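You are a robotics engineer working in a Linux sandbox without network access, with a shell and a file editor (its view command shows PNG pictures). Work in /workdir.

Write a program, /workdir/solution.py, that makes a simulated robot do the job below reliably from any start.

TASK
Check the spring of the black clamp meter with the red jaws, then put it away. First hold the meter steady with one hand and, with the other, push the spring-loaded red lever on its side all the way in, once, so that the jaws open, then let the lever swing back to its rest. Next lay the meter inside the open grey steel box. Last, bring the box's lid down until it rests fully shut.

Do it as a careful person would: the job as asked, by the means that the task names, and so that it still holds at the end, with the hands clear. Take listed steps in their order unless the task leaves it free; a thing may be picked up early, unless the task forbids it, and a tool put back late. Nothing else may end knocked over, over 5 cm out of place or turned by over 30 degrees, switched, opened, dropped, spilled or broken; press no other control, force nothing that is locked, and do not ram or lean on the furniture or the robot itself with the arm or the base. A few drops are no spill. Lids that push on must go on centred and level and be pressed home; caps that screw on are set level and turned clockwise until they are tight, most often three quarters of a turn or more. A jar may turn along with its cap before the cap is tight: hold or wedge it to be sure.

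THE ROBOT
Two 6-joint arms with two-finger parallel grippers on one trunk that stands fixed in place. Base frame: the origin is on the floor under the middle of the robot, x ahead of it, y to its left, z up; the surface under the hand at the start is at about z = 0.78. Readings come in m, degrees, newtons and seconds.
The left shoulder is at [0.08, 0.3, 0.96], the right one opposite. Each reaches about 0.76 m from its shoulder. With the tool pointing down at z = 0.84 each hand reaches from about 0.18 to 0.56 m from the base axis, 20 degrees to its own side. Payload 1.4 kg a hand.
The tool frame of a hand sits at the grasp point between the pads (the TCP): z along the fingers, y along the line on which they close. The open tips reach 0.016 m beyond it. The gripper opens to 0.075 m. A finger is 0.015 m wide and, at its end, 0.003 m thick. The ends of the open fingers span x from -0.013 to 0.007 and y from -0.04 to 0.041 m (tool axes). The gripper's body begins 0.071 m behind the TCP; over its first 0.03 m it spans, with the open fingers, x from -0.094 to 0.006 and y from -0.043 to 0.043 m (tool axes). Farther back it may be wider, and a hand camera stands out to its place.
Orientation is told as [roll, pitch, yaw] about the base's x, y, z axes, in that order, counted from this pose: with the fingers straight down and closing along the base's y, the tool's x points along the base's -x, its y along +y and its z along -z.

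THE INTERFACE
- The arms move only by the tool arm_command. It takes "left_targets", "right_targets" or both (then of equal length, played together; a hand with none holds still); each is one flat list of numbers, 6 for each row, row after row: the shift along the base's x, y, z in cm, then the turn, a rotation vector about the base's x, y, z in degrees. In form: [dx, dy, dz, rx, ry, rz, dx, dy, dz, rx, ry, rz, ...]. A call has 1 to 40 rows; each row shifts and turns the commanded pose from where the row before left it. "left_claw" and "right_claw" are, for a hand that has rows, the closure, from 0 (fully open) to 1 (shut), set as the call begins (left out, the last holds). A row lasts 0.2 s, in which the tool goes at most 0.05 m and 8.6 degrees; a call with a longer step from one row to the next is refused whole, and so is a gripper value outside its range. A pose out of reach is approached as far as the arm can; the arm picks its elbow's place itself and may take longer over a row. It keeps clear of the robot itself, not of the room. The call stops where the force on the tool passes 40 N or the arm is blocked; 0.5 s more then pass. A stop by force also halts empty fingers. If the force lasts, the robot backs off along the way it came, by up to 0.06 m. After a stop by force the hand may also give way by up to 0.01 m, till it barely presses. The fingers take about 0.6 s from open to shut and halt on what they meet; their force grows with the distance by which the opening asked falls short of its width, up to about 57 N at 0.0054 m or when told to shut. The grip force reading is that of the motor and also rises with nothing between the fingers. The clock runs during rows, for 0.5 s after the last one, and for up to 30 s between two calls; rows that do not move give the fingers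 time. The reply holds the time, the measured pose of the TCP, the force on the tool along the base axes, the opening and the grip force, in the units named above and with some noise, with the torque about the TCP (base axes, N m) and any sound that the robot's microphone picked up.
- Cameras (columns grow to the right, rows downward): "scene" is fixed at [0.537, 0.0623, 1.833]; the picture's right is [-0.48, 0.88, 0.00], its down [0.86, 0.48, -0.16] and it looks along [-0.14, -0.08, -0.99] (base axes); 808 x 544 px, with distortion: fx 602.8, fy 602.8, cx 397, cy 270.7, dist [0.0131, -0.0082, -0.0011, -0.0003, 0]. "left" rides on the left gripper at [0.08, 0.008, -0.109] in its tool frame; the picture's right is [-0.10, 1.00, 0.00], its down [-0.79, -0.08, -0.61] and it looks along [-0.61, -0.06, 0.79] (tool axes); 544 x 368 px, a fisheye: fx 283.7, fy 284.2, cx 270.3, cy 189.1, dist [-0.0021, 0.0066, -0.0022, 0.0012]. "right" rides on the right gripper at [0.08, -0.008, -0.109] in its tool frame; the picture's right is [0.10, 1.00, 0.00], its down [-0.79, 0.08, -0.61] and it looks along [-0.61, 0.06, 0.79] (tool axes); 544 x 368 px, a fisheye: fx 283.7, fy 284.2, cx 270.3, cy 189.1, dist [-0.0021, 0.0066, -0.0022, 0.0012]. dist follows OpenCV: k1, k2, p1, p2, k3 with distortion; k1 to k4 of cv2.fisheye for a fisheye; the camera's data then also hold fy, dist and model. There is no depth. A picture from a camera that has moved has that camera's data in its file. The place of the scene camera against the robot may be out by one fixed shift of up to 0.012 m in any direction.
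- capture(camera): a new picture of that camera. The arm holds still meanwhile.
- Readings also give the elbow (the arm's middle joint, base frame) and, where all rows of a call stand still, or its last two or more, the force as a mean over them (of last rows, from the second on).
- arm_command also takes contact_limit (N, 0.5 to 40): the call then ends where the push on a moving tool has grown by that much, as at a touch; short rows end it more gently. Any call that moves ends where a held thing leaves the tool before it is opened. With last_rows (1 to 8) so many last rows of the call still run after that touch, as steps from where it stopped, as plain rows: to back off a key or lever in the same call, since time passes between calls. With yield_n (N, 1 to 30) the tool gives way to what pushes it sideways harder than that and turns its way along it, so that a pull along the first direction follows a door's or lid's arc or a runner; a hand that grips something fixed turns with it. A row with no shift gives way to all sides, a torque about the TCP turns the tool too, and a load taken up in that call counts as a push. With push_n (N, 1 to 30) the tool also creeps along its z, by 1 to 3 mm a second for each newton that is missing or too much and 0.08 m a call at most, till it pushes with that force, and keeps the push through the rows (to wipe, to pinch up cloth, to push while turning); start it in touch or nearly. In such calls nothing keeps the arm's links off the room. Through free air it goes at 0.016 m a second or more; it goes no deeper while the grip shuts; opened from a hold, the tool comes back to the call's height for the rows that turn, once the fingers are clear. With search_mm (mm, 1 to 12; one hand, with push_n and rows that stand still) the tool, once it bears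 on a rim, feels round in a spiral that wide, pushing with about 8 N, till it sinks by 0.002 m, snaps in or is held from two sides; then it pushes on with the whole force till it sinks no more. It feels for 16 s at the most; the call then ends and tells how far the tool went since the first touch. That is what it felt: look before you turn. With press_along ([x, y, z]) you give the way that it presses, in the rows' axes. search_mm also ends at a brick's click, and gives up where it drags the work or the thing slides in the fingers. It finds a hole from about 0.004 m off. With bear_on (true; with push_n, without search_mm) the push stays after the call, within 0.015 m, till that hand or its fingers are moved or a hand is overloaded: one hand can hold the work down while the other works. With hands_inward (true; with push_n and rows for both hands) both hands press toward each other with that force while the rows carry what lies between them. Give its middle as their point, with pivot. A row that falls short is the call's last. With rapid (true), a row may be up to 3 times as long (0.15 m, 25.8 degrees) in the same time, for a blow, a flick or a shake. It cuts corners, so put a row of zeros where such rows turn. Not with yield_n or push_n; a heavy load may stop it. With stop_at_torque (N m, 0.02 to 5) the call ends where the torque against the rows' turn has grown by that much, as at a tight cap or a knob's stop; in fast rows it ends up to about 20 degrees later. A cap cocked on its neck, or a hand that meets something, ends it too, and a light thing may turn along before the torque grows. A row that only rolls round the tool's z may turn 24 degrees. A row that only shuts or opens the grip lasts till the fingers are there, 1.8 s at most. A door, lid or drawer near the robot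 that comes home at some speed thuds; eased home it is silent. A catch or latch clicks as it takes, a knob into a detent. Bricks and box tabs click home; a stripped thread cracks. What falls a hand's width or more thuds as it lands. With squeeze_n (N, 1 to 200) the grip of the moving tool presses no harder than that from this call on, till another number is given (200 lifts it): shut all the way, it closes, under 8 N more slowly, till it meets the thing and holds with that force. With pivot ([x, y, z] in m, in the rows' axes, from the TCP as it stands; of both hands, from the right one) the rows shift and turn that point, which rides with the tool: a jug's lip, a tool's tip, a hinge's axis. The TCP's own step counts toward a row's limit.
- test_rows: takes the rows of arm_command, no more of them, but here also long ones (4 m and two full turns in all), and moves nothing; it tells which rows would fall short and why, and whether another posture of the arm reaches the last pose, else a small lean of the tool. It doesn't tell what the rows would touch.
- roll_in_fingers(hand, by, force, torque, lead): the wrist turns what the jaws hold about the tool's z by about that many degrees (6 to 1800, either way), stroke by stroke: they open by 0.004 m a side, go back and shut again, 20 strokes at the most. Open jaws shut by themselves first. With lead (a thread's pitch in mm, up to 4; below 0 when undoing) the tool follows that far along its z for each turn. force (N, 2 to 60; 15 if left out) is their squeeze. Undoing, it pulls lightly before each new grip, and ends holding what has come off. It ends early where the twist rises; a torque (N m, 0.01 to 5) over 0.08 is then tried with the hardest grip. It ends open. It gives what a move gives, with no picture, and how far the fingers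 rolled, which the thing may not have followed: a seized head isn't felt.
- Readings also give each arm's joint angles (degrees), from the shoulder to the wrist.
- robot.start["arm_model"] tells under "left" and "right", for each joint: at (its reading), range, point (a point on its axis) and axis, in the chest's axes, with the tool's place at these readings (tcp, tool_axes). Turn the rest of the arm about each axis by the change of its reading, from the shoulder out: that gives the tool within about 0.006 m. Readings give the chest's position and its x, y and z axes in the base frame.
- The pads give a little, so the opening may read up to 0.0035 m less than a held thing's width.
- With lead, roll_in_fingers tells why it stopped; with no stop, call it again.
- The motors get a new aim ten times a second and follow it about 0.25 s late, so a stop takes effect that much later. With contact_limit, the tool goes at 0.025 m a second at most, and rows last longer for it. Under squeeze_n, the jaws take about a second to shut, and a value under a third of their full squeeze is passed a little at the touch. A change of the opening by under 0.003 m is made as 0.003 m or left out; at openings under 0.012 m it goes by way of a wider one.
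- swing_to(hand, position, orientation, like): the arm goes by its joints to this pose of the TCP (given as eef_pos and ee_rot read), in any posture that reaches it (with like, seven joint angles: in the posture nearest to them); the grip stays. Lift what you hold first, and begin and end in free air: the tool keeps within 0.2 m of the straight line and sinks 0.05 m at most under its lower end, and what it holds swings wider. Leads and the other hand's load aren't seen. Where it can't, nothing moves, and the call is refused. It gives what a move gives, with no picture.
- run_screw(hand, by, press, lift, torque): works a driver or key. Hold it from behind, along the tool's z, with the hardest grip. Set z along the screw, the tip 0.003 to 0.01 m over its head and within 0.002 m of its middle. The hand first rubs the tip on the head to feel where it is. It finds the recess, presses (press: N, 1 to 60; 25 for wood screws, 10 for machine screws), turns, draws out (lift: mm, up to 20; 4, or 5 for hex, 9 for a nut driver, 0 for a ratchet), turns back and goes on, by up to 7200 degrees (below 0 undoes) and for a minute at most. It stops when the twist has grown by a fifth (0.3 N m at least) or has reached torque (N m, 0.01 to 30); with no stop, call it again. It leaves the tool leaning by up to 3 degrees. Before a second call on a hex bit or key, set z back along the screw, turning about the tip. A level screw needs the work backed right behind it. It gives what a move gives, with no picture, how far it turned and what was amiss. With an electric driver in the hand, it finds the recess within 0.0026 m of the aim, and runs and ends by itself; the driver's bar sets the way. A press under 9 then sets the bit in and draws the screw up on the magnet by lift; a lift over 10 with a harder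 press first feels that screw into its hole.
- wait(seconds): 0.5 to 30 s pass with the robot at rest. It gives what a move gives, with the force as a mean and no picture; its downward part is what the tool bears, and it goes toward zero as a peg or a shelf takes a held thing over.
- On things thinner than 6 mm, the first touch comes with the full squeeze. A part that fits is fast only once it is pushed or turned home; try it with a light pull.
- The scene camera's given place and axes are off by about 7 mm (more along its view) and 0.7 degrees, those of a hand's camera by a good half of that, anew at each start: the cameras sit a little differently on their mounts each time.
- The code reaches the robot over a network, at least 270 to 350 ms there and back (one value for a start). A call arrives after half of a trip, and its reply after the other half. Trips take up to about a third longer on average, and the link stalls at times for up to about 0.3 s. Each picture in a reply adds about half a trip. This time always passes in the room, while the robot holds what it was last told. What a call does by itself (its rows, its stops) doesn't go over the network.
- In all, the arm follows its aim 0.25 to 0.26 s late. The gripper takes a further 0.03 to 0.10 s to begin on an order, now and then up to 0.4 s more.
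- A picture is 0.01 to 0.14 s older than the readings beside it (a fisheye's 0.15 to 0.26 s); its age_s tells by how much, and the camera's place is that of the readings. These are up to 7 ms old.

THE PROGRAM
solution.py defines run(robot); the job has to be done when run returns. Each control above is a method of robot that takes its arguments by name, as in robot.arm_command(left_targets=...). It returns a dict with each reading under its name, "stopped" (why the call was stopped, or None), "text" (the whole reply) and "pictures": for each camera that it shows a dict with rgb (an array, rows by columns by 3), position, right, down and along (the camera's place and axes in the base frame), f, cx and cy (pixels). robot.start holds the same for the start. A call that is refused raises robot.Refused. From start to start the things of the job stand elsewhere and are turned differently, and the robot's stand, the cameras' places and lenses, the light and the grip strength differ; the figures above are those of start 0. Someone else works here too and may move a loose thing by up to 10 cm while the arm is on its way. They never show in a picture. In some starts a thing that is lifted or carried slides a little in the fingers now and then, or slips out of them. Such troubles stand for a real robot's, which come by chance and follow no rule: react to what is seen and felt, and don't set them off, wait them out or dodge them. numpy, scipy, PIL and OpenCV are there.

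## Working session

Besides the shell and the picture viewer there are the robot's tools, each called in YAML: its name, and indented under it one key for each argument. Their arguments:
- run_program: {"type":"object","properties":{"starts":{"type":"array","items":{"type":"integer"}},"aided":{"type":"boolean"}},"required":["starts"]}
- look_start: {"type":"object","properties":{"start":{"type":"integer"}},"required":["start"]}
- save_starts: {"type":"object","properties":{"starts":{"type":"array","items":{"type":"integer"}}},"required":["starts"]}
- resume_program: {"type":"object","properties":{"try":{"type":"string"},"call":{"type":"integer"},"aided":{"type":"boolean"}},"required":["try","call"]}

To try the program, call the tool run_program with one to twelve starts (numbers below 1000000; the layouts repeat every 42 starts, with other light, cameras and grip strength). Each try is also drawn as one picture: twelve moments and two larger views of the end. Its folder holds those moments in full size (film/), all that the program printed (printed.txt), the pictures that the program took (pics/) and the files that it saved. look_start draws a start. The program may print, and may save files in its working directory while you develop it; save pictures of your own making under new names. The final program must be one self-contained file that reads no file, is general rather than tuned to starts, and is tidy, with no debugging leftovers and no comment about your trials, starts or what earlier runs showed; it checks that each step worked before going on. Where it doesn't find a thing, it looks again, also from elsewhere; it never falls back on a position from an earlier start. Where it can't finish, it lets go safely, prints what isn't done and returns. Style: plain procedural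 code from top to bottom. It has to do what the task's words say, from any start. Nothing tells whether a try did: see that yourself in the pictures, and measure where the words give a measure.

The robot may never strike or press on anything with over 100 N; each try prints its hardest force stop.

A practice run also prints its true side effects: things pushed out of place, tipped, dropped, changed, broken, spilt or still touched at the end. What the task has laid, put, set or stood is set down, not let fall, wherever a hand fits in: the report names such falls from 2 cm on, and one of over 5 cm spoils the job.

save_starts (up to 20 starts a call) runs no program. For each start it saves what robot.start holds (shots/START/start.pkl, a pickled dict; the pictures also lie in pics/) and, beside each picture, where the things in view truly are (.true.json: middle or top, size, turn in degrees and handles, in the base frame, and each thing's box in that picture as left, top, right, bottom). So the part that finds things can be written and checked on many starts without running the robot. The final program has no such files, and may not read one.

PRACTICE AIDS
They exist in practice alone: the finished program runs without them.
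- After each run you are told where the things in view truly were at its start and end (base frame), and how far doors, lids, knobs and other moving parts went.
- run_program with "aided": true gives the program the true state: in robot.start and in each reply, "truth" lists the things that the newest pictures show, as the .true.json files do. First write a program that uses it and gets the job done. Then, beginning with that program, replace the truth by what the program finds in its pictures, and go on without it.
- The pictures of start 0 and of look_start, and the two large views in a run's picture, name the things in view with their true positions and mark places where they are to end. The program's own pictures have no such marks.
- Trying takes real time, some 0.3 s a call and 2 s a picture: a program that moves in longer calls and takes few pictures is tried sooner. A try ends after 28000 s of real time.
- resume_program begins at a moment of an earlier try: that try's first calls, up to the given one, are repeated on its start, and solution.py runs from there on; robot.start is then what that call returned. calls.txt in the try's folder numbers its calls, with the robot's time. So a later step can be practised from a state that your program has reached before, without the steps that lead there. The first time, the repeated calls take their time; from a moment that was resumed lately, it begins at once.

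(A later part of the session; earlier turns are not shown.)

run_program:
  starts: [420,421,423,424,427,428,430,431,432,434,435,436]

```text
start 420: the program ran to its end; ended at 266 s after 130 calls; force stops 0; side effects: none; picture: runs/068_start420/film.png
truly, at the start (base frame, m): clamp meter middle [0.496, -0.248, 0.795], turned 83.0 degrees; clamp meter jaw lever middle [0.527, -0.206, 0.795], turned to -0.0 degrees (shut 0.0, open 24.0); cash box top [0.568, 0.152, 0.784], turned 89.0 degrees; cash box lid middle [0.438, 0.155, 0.914], turned to 105.0 degrees (shut 0.0, open 105.0); cash box middle [0.568, 0.152, 0.806], turned 89.0 degrees; bit case latch middle [0.692, -0.411, 0.825], turned to -0.0 degrees (shut 0.0, open 100.0); bit case lid middle [0.814, -0.397, 0.835], turned to -0.0 degrees (shut 0.0, open 100.0); wooden bit case middle [0.81, -0.398, 0.804], turned -83.0 degrees
truly, at the end (base frame, m): clamp meter middle [0.585, 0.142, 0.799], turned -82.0 degrees; clamp meter jaw lever middle [0.566, 0.093, 0.799], turned to -0.0 degrees (shut 0.0, open 24.0); cash box lid middle [0.57, 0.152, 0.856], turned to -0.0 degrees (shut 0.0, open 105.0)
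truly, parts that move: clamp meter jaw lever turns from 0 (shut) to 24 (open) degrees: -0 at the start, -0 to 24 on the way, -0 at the end; cash box lid turns from 0 (shut) to 105 (open) degrees: 105 at the start, -0 to 105 on the way, -0 at the end; bit case latch turns from 0 (shut) to 100 (open) degrees: -0 at the start, -0 to -0 on the way, -0 at the end; bit case lid turns from 0 (shut) to 100 (open) degrees: -0 at the start, -0 to -0 on the way, -0 at the end; inner red case latch turns from 0 (shut) to 110 (open) degrees: 0 at the start, 0 to 0 on the way, 0 at the end
Done: the spring is checked and the meter is shut in the box.

start 421: the simulator could not run this start; take another

start 423: the program ran to its end; ended at 390 s after 194 calls; force stops 0; side effects: none; picture: runs/068_start423/film.png
truly, at the start (base frame, m): clamp meter middle [0.543, -0.211, 0.795], turned -119.0 degrees; clamp meter jaw lever middle [0.498, -0.238, 0.795], turned to -0.0 degrees (shut 0.0, open 24.0); cash box top [0.533, 0.058, 0.784], turned -50.0 degrees; cash box lid middle [0.632, 0.142, 0.914], turned to 105.0 degrees (shut 0.0, open 105.0); cash box middle [0.533, 0.058, 0.806], turned -50.0 degrees; bit case latch middle [0.742, -0.411, 0.825], turned to -0.0 degrees (shut 0.0, open 100.0); inner red case latch middle [0.791, 0.426, 0.864], turned to 0.0 degrees (shut 0.0, open 110.0)
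truly, at the end (base frame, m): clamp meter middle [0.537, 0.061, 0.799], turned -49.0 degrees; cash box lid middle [0.531, 0.057, 0.856], turned to -0.0 degrees (shut 0.0, open 105.0)
truly, parts that move: clamp meter jaw lever turns from 0 (shut) to 24 (open) degrees: -0 at the start, -0 to 24 on the way, -0 at the end; cash box lid turns from 0 (shut) to 105 (open) degrees: 105 at the start, -0 to 105 on the way, -0 at the end; bit case latch turns from 0 (shut) to 100 (open) degrees: -0 at the start, -0 to -0 on the way, -0 at the end; inner red case latch turns from 0 (shut) to 110 (open) degrees: 0 at the start, 0 to 0 on the way, 0 at the end; bit case lid turns from 0 (shut) to 100 (open) degrees: -0 at the start, -0 to -0 on the way, -0 at the end; carton end flap turns from -70 (shut) to 40 (open) degrees: -0.1 at the start, -0.1 to -0.1 on the way, -0.1 at the end; carton bottom flap turns from -100 (shut) to 30 (open) degrees: 0.1 at the start, 0.1 to 0.1 on the way, 0.1 at the end; carton top flap turns from -60 (shut) to 65 (open) degrees: 0 at the start, 0 to 0 on the way, 0 at the end
Setback: the robot stopped (stopped in row 5 (right hand): the held thing left the tool; the commanded pose is now the measured one)
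Setback: the robot stopped (stopped in row 11 (right hand): the held thing left the tool; the commanded pose is now the measured one)
Setback: the robot stopped (stopped in row 15 (right hand): the held thing left the tool; the commanded pose is now the measured one)
Done: the spring is checked and the meter is shut in the box.

start 424: the program ran to its end; ended at 301 s after 148 calls; force stops 0; side effects: none; picture: runs/068_start424/film.png
truly, at the start (base frame, m): clamp meter middle [0.517, -0.142, 0.795], turned 139.0 degrees; clamp meter jaw lever middle [0.5, -0.092, 0.795], turned to -0.0 degrees (shut 0.0, open 24.0); cash box top [0.542, 0.118, 0.784], turned 166.0 degrees; cash box lid middle [0.51, -0.008, 0.914], turned to 105.0 degrees (shut 0.0, open 105.0); cash box middle [0.542, 0.118, 0.806], turned 166.0 degrees; bit case latch middle [0.642, -0.411, 0.825], turned to -0.0 degrees (shut 0.0, open 100.0); inner red case latch middle [0.691, 0.426, 0.864], turned to 0.0 degrees (shut 0.0, open 110.0); bit case lid middle [0.764, -0.397, 0.835], turned to -0.0 degrees (shut 0.0, open 100.0); wooden bit case middle [0.76, -0.398, 0.804], turned -83.0 degrees; grinding point middle [0.813, -0.28, 0.813], turned -84.0 degrees; grinding point middle [0.815, -0.298, 0.813], turned -83.0 degrees; grinding point middle [0.818, -0.316, 0.813], turned -83.0 degrees; grinding point middle [0.82, -0.334, 0.813], turned -83.0 degrees; grinding point middle [0.824, -0.371, 0.813], turned -83.0 degrees; grinding point middle [0.826, -0.389, 0.813], turned -83.0 degrees; grinding point middle [0.828, -0.407, 0.813], turned -83.0 degrees
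truly, at the end (base frame, m): clamp meter middle [0.542, 0.12, 0.799], turned -15.0 degrees; cash box lid middle [0.543, 0.12, 0.856], turned to -0.0 degrees (shut 0.0, open 105.0)
truly, parts that move: clamp meter jaw lever turns from 0 (shut) to 24 (open) degrees: -0 at the start, -0 to 24 on the way, -0 at the end; cash box lid turns from 0 (shut) to 105 (open) degrees: 105 at the start, -0 to 105 on the way, -0 at the end; bit case latch turns from 0 (shut) to 100 (open) degrees: -0 at the start, -0 to -0 on the way, -0 at the end; inner red case latch turns from 0 (shut) to 110 (open) degrees: 0 at the start, 0 to 0 on the way, 0 at the end; bit case lid turns from 0 (shut) to 100 (open) degrees: -0 at the start, -0 to -0 on the way, -0 at the end; red case lid turns from 0 (shut) to 100 (open) degrees: -0 at the start, -0 to -0 on the way, -0 at the end
Done: the spring is checked and the meter is shut in the box.

start 427: the program ran to its end; ended at 327 s after 170 calls; force stops 0; side effects: none; picture: runs/068_start427/film.png
truly, at the start (base frame, m): clamp meter middle [0.453, -0.177, 0.795], turned -176.0 degrees; clamp meter jaw lever middle [0.406, -0.154, 0.795], turned to -0.0 degrees (shut 0.0, open 24.0); cash box top [0.534, 0.022, 0.784], turned -69.0 degrees; cash box lid middle [0.656, 0.068, 0.914], turned to 105.0 degrees (shut 0.0, open 105.0); bit case latch middle [0.642, -0.461, 0.825], turned to -0.0 degrees (shut 0.0, open 100.0); inner red case latch middle [0.691, 0.376, 0.864], turned to 0.0 degrees (shut 0.0, open 110.0); cash box middle [0.534, 0.022, 0.806], turned -69.0 degrees; bit case lid middle [0.764, -0.447, 0.835], turned to -0.0 degrees (shut 0.0, open 100.0); wooden bit case middle [0.76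, -0.448, 0.804], turned -83.0 degrees; grinding point middle [0.813, -0.33, 0.813], turned -84.0 degrees; grinding point middle [0.815, -0.348, 0.813], turned -83.0 degrees; grinding point middle [0.818, -0.366, 0.813], turned -83.0 degrees; grinding point middle [0.82, -0.384, 0.813], turned -83.0 degrees; grinding point middle [0.824, -0.421, 0.813], turned -83.0 degrees; outer red case latch middle [0.686, 0.635, 0.864], turned to 0.0 degrees (shut 0.0, open 110.0); grinding point middle [0.826, -0.439, 0.813], turned -83.0 degrees
truly, at the end (base frame, m): clamp meter middle [0.533, 0.038, 0.799], turned -69.0 degrees; cash box lid middle [0.532, 0.021, 0.856], turned to -0.0 degrees (shut 0.0, open 105.0); bit case latch middle [0.642, -0.461, 0.825], turned to -0.0 degrees (shut 0.0, open 100.0)
truly, parts that move: clamp meter jaw lever turns from 0 (shut) to 24 (open) degrees: -0 at the start, -0 to 23.6 on the way, -0 at the end; cash box lid turns from 0 (shut) to 105 (open) degrees: 105 at the start, -0 to 105 on the way, -0 at the end; bit case latch turns from 0 (shut) to 100 (open) degrees: -0 at the start, -0 to -0 on the way, -0 at the end; inner red case latch turns from 0 (shut) to 110 (open) degrees: 0 at the start, 0 to 0 on the way, 0 at the end; bit case lid turns from 0 (shut) to 100 (open) degrees: -0 at the start, -0 to -0 on the way, -0 at the end; outer red case latch turns from 0 (shut) to 110 (open) degrees: 0 at the start, 0 to 0 on the way, 0 at the end; carton end flap turns from -70 (shut) to 40 (open) degrees: -0.1 at the start, -0.1 to -0.1 on the way, -0.1 at the end; carton bottom flap turns from -100 (shut) to 30 (open) degrees: 0.1 at the start, 0.1 to 0.1 on the way, 0.1 at the end
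Done: the spring is checked and the meter is shut in the box.

start 428: the program ran to its end; ended at 322 s after 152 calls; force stops 0; side effects: none; picture: runs/068_start428/film.png
truly, at the start (base frame, m): clamp meter middle [0.493, -0.23, 0.795], turned 11.0 degrees; clamp meter jaw lever middle [0.543, -0.247, 0.795], turned to -0.0 degrees (shut 0.0, open 24.0); cash box top [0.533, 0.132, 0.784], turned 122.0 degrees; cash box lid middle [0.423, 0.062, 0.914], turned to 105.0 degrees (shut 0.0, open 105.0); cash box middle [0.533, 0.132, 0.806], turned 122.0 degrees; bit case latch middle [0.692, -0.461, 0.825], turned to -0.0 degrees (shut 0.0, open 100.0); bit case lid middle [0.814, -0.447, 0.835], turned to -0.0 degrees (shut 0.0, open 100.0)
truly, at the end (base frame, m): clamp meter middle [0.532, 0.137, 0.799], turned -58.0 degrees; cash box lid middle [0.535, 0.134, 0.856], turned to -0.0 degrees (shut 0.0, open 105.0)
truly, parts that move: clamp meter jaw lever turns from 0 (shut) to 24 (open) degrees: -0 at the start, -0 to 24 on the way, -0 at the end; cash box lid turns from 0 (shut) to 105 (open) degrees: 105 at the start, -0 to 105 on the way, -0 at the end; bit case latch turns from 0 (shut) to 100 (open) degrees: -0 at the start, -0 to -0 on the way, -0 at the end; bit case lid turns from 0 (shut) to 100 (open) degrees: -0 at the start, -0 to -0 on the way, -0 at the end; carton end flap turns from -70 (shut) to 40 (open) degrees: -0.1 at the start, -0.1 to -0.1 on the way, -0.1 at the end; inner red case latch turns from 0 (shut) to 110 (open) degrees: 0 at the start, 0 to 0 on the way, 0 at the end; red case lid turns from 0 (shut) to 100 (open) degrees: -0 at the start, -0 to -0 on the way, -0 at the end
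Setback: the meter is not where it was
Done: the spring is checked and the meter is shut in the box.

start 430: the program ran to its end; ended at 395 s after 175 calls; force stops 0; side effects: none; picture: runs/068_start430/film.png
truly, at the start (base frame, m): clamp meter middle [0.436, -0.093, 0.795], turned 135.0 degrees; clamp meter jaw lever middle [0.422, -0.042, 0.795], turned to -0.0 degrees (shut 0.0, open 24.0); cash box top [0.394, 0.249, 0.784], turned -91.0 degrees; cash box lid middle [0.524, 0.247, 0.914], turned to 105.0 degrees (shut 0.0, open 105.0); cash box middle [0.394, 0.249, 0.806], turned -91.0 degrees; bit case latch middle [0.642, -0.411, 0.825], turned to -0.0 degrees (shut 0.0, open 100.0); inner red case latch middle [0.691, 0.426, 0.864], turned to 0.0 degrees (shut 0.0, open 110.0); bit case lid middle [0.764, -0.397, 0.835], turned to -0.0 degrees (shut 0.0, open 100.0); wooden bit case middle [0.76, -0.398, 0.804], turned -83.0 degrees; grinding point middle [0.813, -0.28, 0.813], turned -84.0 degrees; grinding point middle [0.815, -0.298, 0.813], turned -83.0 degrees; grinding point middle [0.818, -0.316, 0.813], turned -83.0 degrees; grinding point middle [0.82, -0.334, 0.813], turned -83.0 degrees; grinding point middle [0.824, -0.371, 0.813], turned -83.0 degrees; grinding point middle [0.826, -0.389, 0.813], turned -83.0 degrees; grinding point middle [0.828, -0.407, 0.813], turned -83.0 degrees
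truly, at the end (base frame, m): clamp meter middle [0.395, 0.246, 0.799], turned 90.0 degrees; clamp meter jaw lever middle [0.421, 0.292, 0.799], turned to -0.0 degrees (shut 0.0, open 24.0); cash box lid middle [0.392, 0.249, 0.856], turned to -0.0 degrees (shut 0.0, open 105.0); cash box middle [0.394, 0.249, 0.806], turned -91.0 degrees; bit case latch middle [0.642, -0.411, 0.825], turned to -0.0 degrees (shut 0.0, open 100.0)
truly, parts that move: clamp meter jaw lever turns from 0 (shut) to 24 (open) degrees: -0 at the start, -0 to 24 on the way, -0 at the end; cash box lid turns from 0 (shut) to 105 (open) degrees: 105 at the start, -0 to 105 on the way, -0 at the end; bit case latch turns from 0 (shut) to 100 (open) degrees: -0 at the start, -0 to -0 on the way, -0 at the end; inner red case latch turns from 0 (shut) to 110 (open) degrees: 0 at the start, 0 to 0 on the way, 0 at the end; bit case lid turns from 0 (shut) to 100 (open) degrees: -0 at the start, -0 to -0 on the way, -0 at the end; carton end flap turns from -70 (shut) to 40 (open) degrees: -0.1 at the start, -0.1 to -0.1 on the way, -0.1 at the end; carton bottom flap turns from -100 (shut) to 30 (open) degrees: 0.1 at the start, 0.1 to 0.1 on the way, 0.1 at the end; carton top flap turns from -60 (shut) to 65 (open) degrees: 0 at the start, 0 to 0 on the way, 0 at the end
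Setback: the meter is not where it was expected
Done: the spring is checked and the meter is shut in the box.

start 431: the program ran to its end; ended at 303 s after 146 calls; force stops 0; side effects: none; picture: runs/068_start431/film.png
truly, at the start (base frame, m): clamp meter middle [0.373, -0.166, 0.795], turned 60.0 degrees; clamp meter jaw lever middle [0.419, -0.139, 0.795], turned to -0.0 degrees (shut 0.0, open 24.0); cash box top [0.41, 0.076, 0.784], turned -101.0 degrees; cash box lid middle [0.538, 0.051, 0.914], turned to 105.0 degrees (shut 0.0, open 105.0); cash box middle [0.41, 0.076, 0.806], turned -101.0 degrees; bit case latch middle [0.642, -0.461, 0.825], turned to -0.0 degrees (shut 0.0, open 100.0); inner red case latch middle [0.691, 0.376, 0.864], turned to 0.0 degrees (shut 0.0, open 110.0); bit case lid middle [0.764, -0.447, 0.835], turned to -0.0 degrees (shut 0.0, open 100.0); wooden bit case middle [0.76, -0.448, 0.804], turned -83.0 degrees; grinding point middle [0.813, -0.33, 0.813], turned -84.0 degrees; grinding point middle [0.815, -0.348, 0.813], turned -83.0 degrees; grinding point middle [0.818, -0.366, 0.813], turned -83.0 degrees; grinding point middle [0.82, -0.384, 0.813], turned -83.0 degrees; grinding point middle [0.824, -0.421, 0.813], turned -83.0 degrees; outer red case latch middle [0.686, 0.635, 0.864], turned to 0.0 degrees (shut 0.0, open 110.0); grinding point middle [0.826, -0.439, 0.813], turned -83.0 degrees
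truly, at the end (base frame, m): clamp meter middle [0.409, 0.078, 0.799], turned 80.0 degrees; clamp meter jaw lever middle [0.443, 0.119, 0.799], turned to -0.0 degrees (shut 0.0, open 24.0); cash box top [0.414, 0.08, 0.784], turned -99.0 degrees; cash box lid middle [0.412, 0.08, 0.856], turned to -0.0 degrees (shut 0.0, open 105.0); bit case latch middle [0.642, -0.461, 0.825], turned to -0.0 degrees (shut 0.0, open 100.0)
truly, parts that move: clamp meter jaw lever turns from 0 (shut) to 24 (open) degrees: -0 at the start, -0 to 24 on the way, -0 at the end; cash box lid turns from 0 (shut) to 105 (open) degrees: 105 at the start, -0 to 105 on the way, -0 at the end; bit case latch turns from 0 (shut) to 100 (open) degrees: -0 at the start, -0 to -0 on the way, -0 at the end; inner red case latch turns from 0 (shut) to 110 (open) degrees: 0 at the start, 0 to 0 on the way, 0 at the end; bit case lid turns from 0 (shut) to 100 (open) degrees: -0 at the start, -0 to -0 on the way, -0 at the end; outer red case latch turns from 0 (shut) to 110 (open) degrees: 0 at the start, 0 to 0 on the way, 0 at the end
Setback: the meter is not where it was expected
Done: the spring is checked and the meter is shut in the box.

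start 432: the program ran to its end; ended at 284 s after 140 calls; force stops 0; side effects: none; picture: runs/068_start432/film.png
truly, at the start (base frame, m): clamp meter middle [0.362, -0.252, 0.795], turned -131.0 degrees; clamp meter jaw lever middle [0.312, -0.27, 0.795], turned to -0.0 degrees (shut 0.0, open 24.0); cash box top [0.397, 0.2, 0.784], turned -88.0 degrees; cash box lid middle [0.527, 0.204, 0.914], turned to 105.0 degrees (shut 0.0, open 105.0); cash box middle [0.397, 0.2, 0.806], turned -88.0 degrees; bit case latch middle [0.642, -0.411, 0.825], turned to -0.0 degrees (shut 0.0, open 100.0); inner red case latch middle [0.691, 0.426, 0.864], turned to 0.0 degrees (shut 0.0, open 110.0); bit case lid middle [0.764, -0.397, 0.835], turned to -0.0 degrees (shut 0.0, open 100.0); wooden bit case middle [0.76, -0.398, 0.804], turned -83.0 degrees; grinding point middle [0.813, -0.28, 0.813], turned -84.0 degrees; grinding point middle [0.815, -0.298, 0.813], turned -83.0 degrees; grinding point middle [0.818, -0.316, 0.813], turned -83.0 degrees; grinding point middle [0.82, -0.334, 0.813], turned -83.0 degrees; grinding point middle [0.824, -0.371, 0.813], turned -83.0 degrees; grinding point middle [0.828, -0.407, 0.813], turned -83.0 degrees
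truly, at the end (base frame, m): clamp meter middle [0.396, 0.202, 0.799], turned 82.0 degrees; clamp meter jaw lever middle [0.429, 0.243, 0.799], turned to -0.0 degrees (shut 0.0, open 24.0); cash box top [0.397, 0.2, 0.784], turned -88.0 degrees; cash box lid middle [0.395, 0.2, 0.856], turned to -0.0 degrees (shut 0.0, open 105.0); cash box middle [0.397, 0.2, 0.806], turned -88.0 degrees
truly, parts that move: clamp meter jaw lever turns from 0 (shut) to 24 (open) degrees: -0 at the start, -0 to 24 on the way, -0 at the end; cash box lid turns from 0 (shut) to 105 (open) degrees: 105 at the start, -0 to 105 on the way, -0 at the end; bit case latch turns from 0 (shut) to 100 (open) degrees: -0 at the start, -0 to -0 on the way, -0 at the end; inner red case latch turns from 0 (shut) to 110 (open) degrees: 0 at the start, 0 to 0 on the way, 0 at the end; bit case lid turns from 0 (shut) to 100 (open) degrees: -0 at the start, -0 to -0 on the way, -0 at the end; carton end flap turns from -70 (shut) to 40 (open) degrees: -0.1 at the start, -0.1 to -0.1 on the way, -0.1 at the end; carton bottom flap turns from -100 (shut) to 30 (open) degrees: 0.1 at the start, 0.1 to 0.1 on the way, 0.1 at the end
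Setback: the meter is not where it was expected
Setback: the robot stopped (stopped in row 6 (right hand): the held thing left the tool; the commanded pose is now the measured one)
Done: the spring is checked and the meter is shut in the box.

start 434: the program ran to its end; ended at 351 s after 168 calls; force stops 0; side effects: none; picture: runs/068_start434/film.png
truly, at the start (base frame, m): clamp meter middle [0.597, -0.147, 0.795], turned -34.0 degrees; clamp meter jaw lever middle [0.621, -0.194, 0.795], turned to -0.0 degrees (shut 0.0, open 24.0); cash box top [0.564, 0.138, 0.784], turned -7.0 degrees; cash box lid middle [0.58, 0.267, 0.914], turned to 105.0 degrees (shut 0.0, open 105.0); cash box middle [0.564, 0.138, 0.806], turned -7.0 degrees; bit case latch middle [0.692, -0.411, 0.825], turned to -0.0 degrees (shut 0.0, open 100.0); bit case lid middle [0.814, -0.397, 0.835], turned to -0.0 degrees (shut 0.0, open 100.0); wooden bit case middle [0.81, -0.398, 0.804], turned -83.0 degrees
truly, at the end (base frame, m): clamp meter middle [0.565, 0.142, 0.799], turned -7.0 degrees; cash box lid middle [0.564, 0.136, 0.856], turned to -0.0 degrees (shut 0.0, open 105.0)
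truly, parts that move: clamp meter jaw lever turns from 0 (shut) to 24 (open) degrees: -0 at the start, -0 to 24 on the way, -0 at the end; cash box lid turns from 0 (shut) to 105 (open) degrees: 105 at the start, -0 to 105 on the way, -0 at the end; bit case latch turns from 0 (shut) to 100 (open) degrees: -0 at the start, -0 to -0 on the way, -0 at the end; bit case lid turns from 0 (shut) to 100 (open) degrees: -0 at the start, -0 to -0 on the way, -0 at the end; carton end flap turns from -70 (shut) to 40 (open) degrees: -0.1 at the start, -0.1 to -0.1 on the way, -0.1 at the end; carton bottom flap turns from -100 (shut) to 30 (open) degrees: 0.1 at the start, 0.1 to 0.1 on the way, 0.1 at the end; inner red case latch turns from 0 (shut) to 110 (open) degrees: 0 at the start, 0 to 0 on the way, 0 at the end; carton top flap turns from -60 (shut) to 65 (open) degrees: 0 at the start, 0 to 0 on the way, 0 at the end
Setback: the meter is not where it was expected
Setback: the meter is not where it was
Done: the spring is checked and the meter is shut in the box.

start 435: the program ran to its end; ended at 282 s after 123 calls; force stops 0; side effects: none; picture: runs/068_start435/film.png
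truly, at the start (base frame, m): clamp meter middle [0.49, -0.166, 0.795], turned 73.0 degrees; clamp meter jaw lever middle [0.528, -0.13, 0.795], turned to -0.0 degrees (shut 0.0, open 24.0); cash box top [0.482, 0.287, 0.784], turned 179.0 degrees; cash box lid middle [0.48, 0.157, 0.914], turned to 105.0 degrees (shut 0.0, open 105.0); cash box middle [0.482, 0.287, 0.806], turned 179.0 degrees; bit case latch middle [0.692, -0.411, 0.825], turned to -0.0 degrees (shut 0.0, open 100.0); bit case lid middle [0.814, -0.397, 0.835], turned to -0.0 degrees (shut 0.0, open 100.0); wooden bit case middle [0.81, -0.398, 0.804], turned -83.0 degrees
truly, at the end (base frame, m): clamp meter middle [0.478, 0.293, 0.799], turned 0.0 degrees; cash box lid middle [0.482, 0.289, 0.856], turned to -0.0 degrees (shut 0.0, open 105.0); cash box middle [0.482, 0.287, 0.806], turned 179.0 degrees
truly, parts that move: clamp meter jaw lever turns from 0 (shut) to 24 (open) degrees: -0 at the start, -0 to 24 on the way, -0 at the end; cash box lid turns from 0 (shut) to 105 (open) degrees: 105 at the start, -0 to 105 on the way, -0 at the end; bit case latch turns from 0 (shut) to 100 (open) degrees: -0 at the start, -0 to -0 on the way, -0 at the end; bit case lid turns from 0 (shut) to 100 (open) degrees: -0 at the start, -0 to -0 on the way, -0 at the end; inner red case latch turns from 0 (shut) to 110 (open) degrees: 0 at the start, 0 to 0 on the way, 0 at the end; outer red case latch turns from 0 (shut) to 110 (open) degrees: 0 at the start, 0 to 0 on the way, 0 at the end
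Setback: the meter is not where it was
Done: the spring is checked and the meter is shut in the box.

start 436: the program ran to its end; ended at 251 s after 116 calls; force stops 0; side effects: none; picture: runs/068_start436/film.png
truly, at the start (base frame, m): clamp meter middle [0.542, -0.07, 0.795], turned 39.0 degrees; clamp meter jaw lever middle [0.595, -0.062, 0.795], turned to -0.0 degrees (shut 0.0, open 24.0); cash box top [0.48, 0.177, 0.784], turned 95.0 degrees; cash box lid middle [0.35, 0.166, 0.914], turned to 105.0 degrees (shut 0.0, open 105.0); cash box middle [0.48, 0.177, 0.806], turned 95.0 degrees; inner red case latch middle [0.791, 0.426, 0.864], turned to 0.0 degrees (shut 0.0, open 110.0)
truly, at the end (base frame, m): clamp meter middle [0.513, 0.179, 0.799], turned -85.0 degrees; clamp meter jaw lever middle [0.49, 0.132, 0.799], turned to -0.0 degrees (shut 0.0, open 24.0); cash box lid middle [0.482, 0.177, 0.856], turned to -0.0 degrees (shut 0.0, open 105.0)
truly, parts that move: clamp meter jaw lever turns from 0 (shut) to 24 (open) degrees: -0 at the start, -0 to 24 on the way, -0 at the end; cash box lid turns from 0 (shut) to 105 (open) degrees: 105 at the start, -0 to 105 on the way, -0 at the end; inner red case latch turns from 0 (shut) to 110 (open) degrees: 0 at the start, 0 to 0 on the way, 0 at the end; bit case lid turns from 0 (shut) to 100 (open) degrees: -0 at the start, -0 to -0 on the way, -0 at the end; bit case latch turns from 0 (shut) to 100 (open) degrees: -0 at the start, -0 to -0 on the way, -0 at the end
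Setback: the meter is not where it was
Done: the spring is checked and the meter is shut in the box.
```

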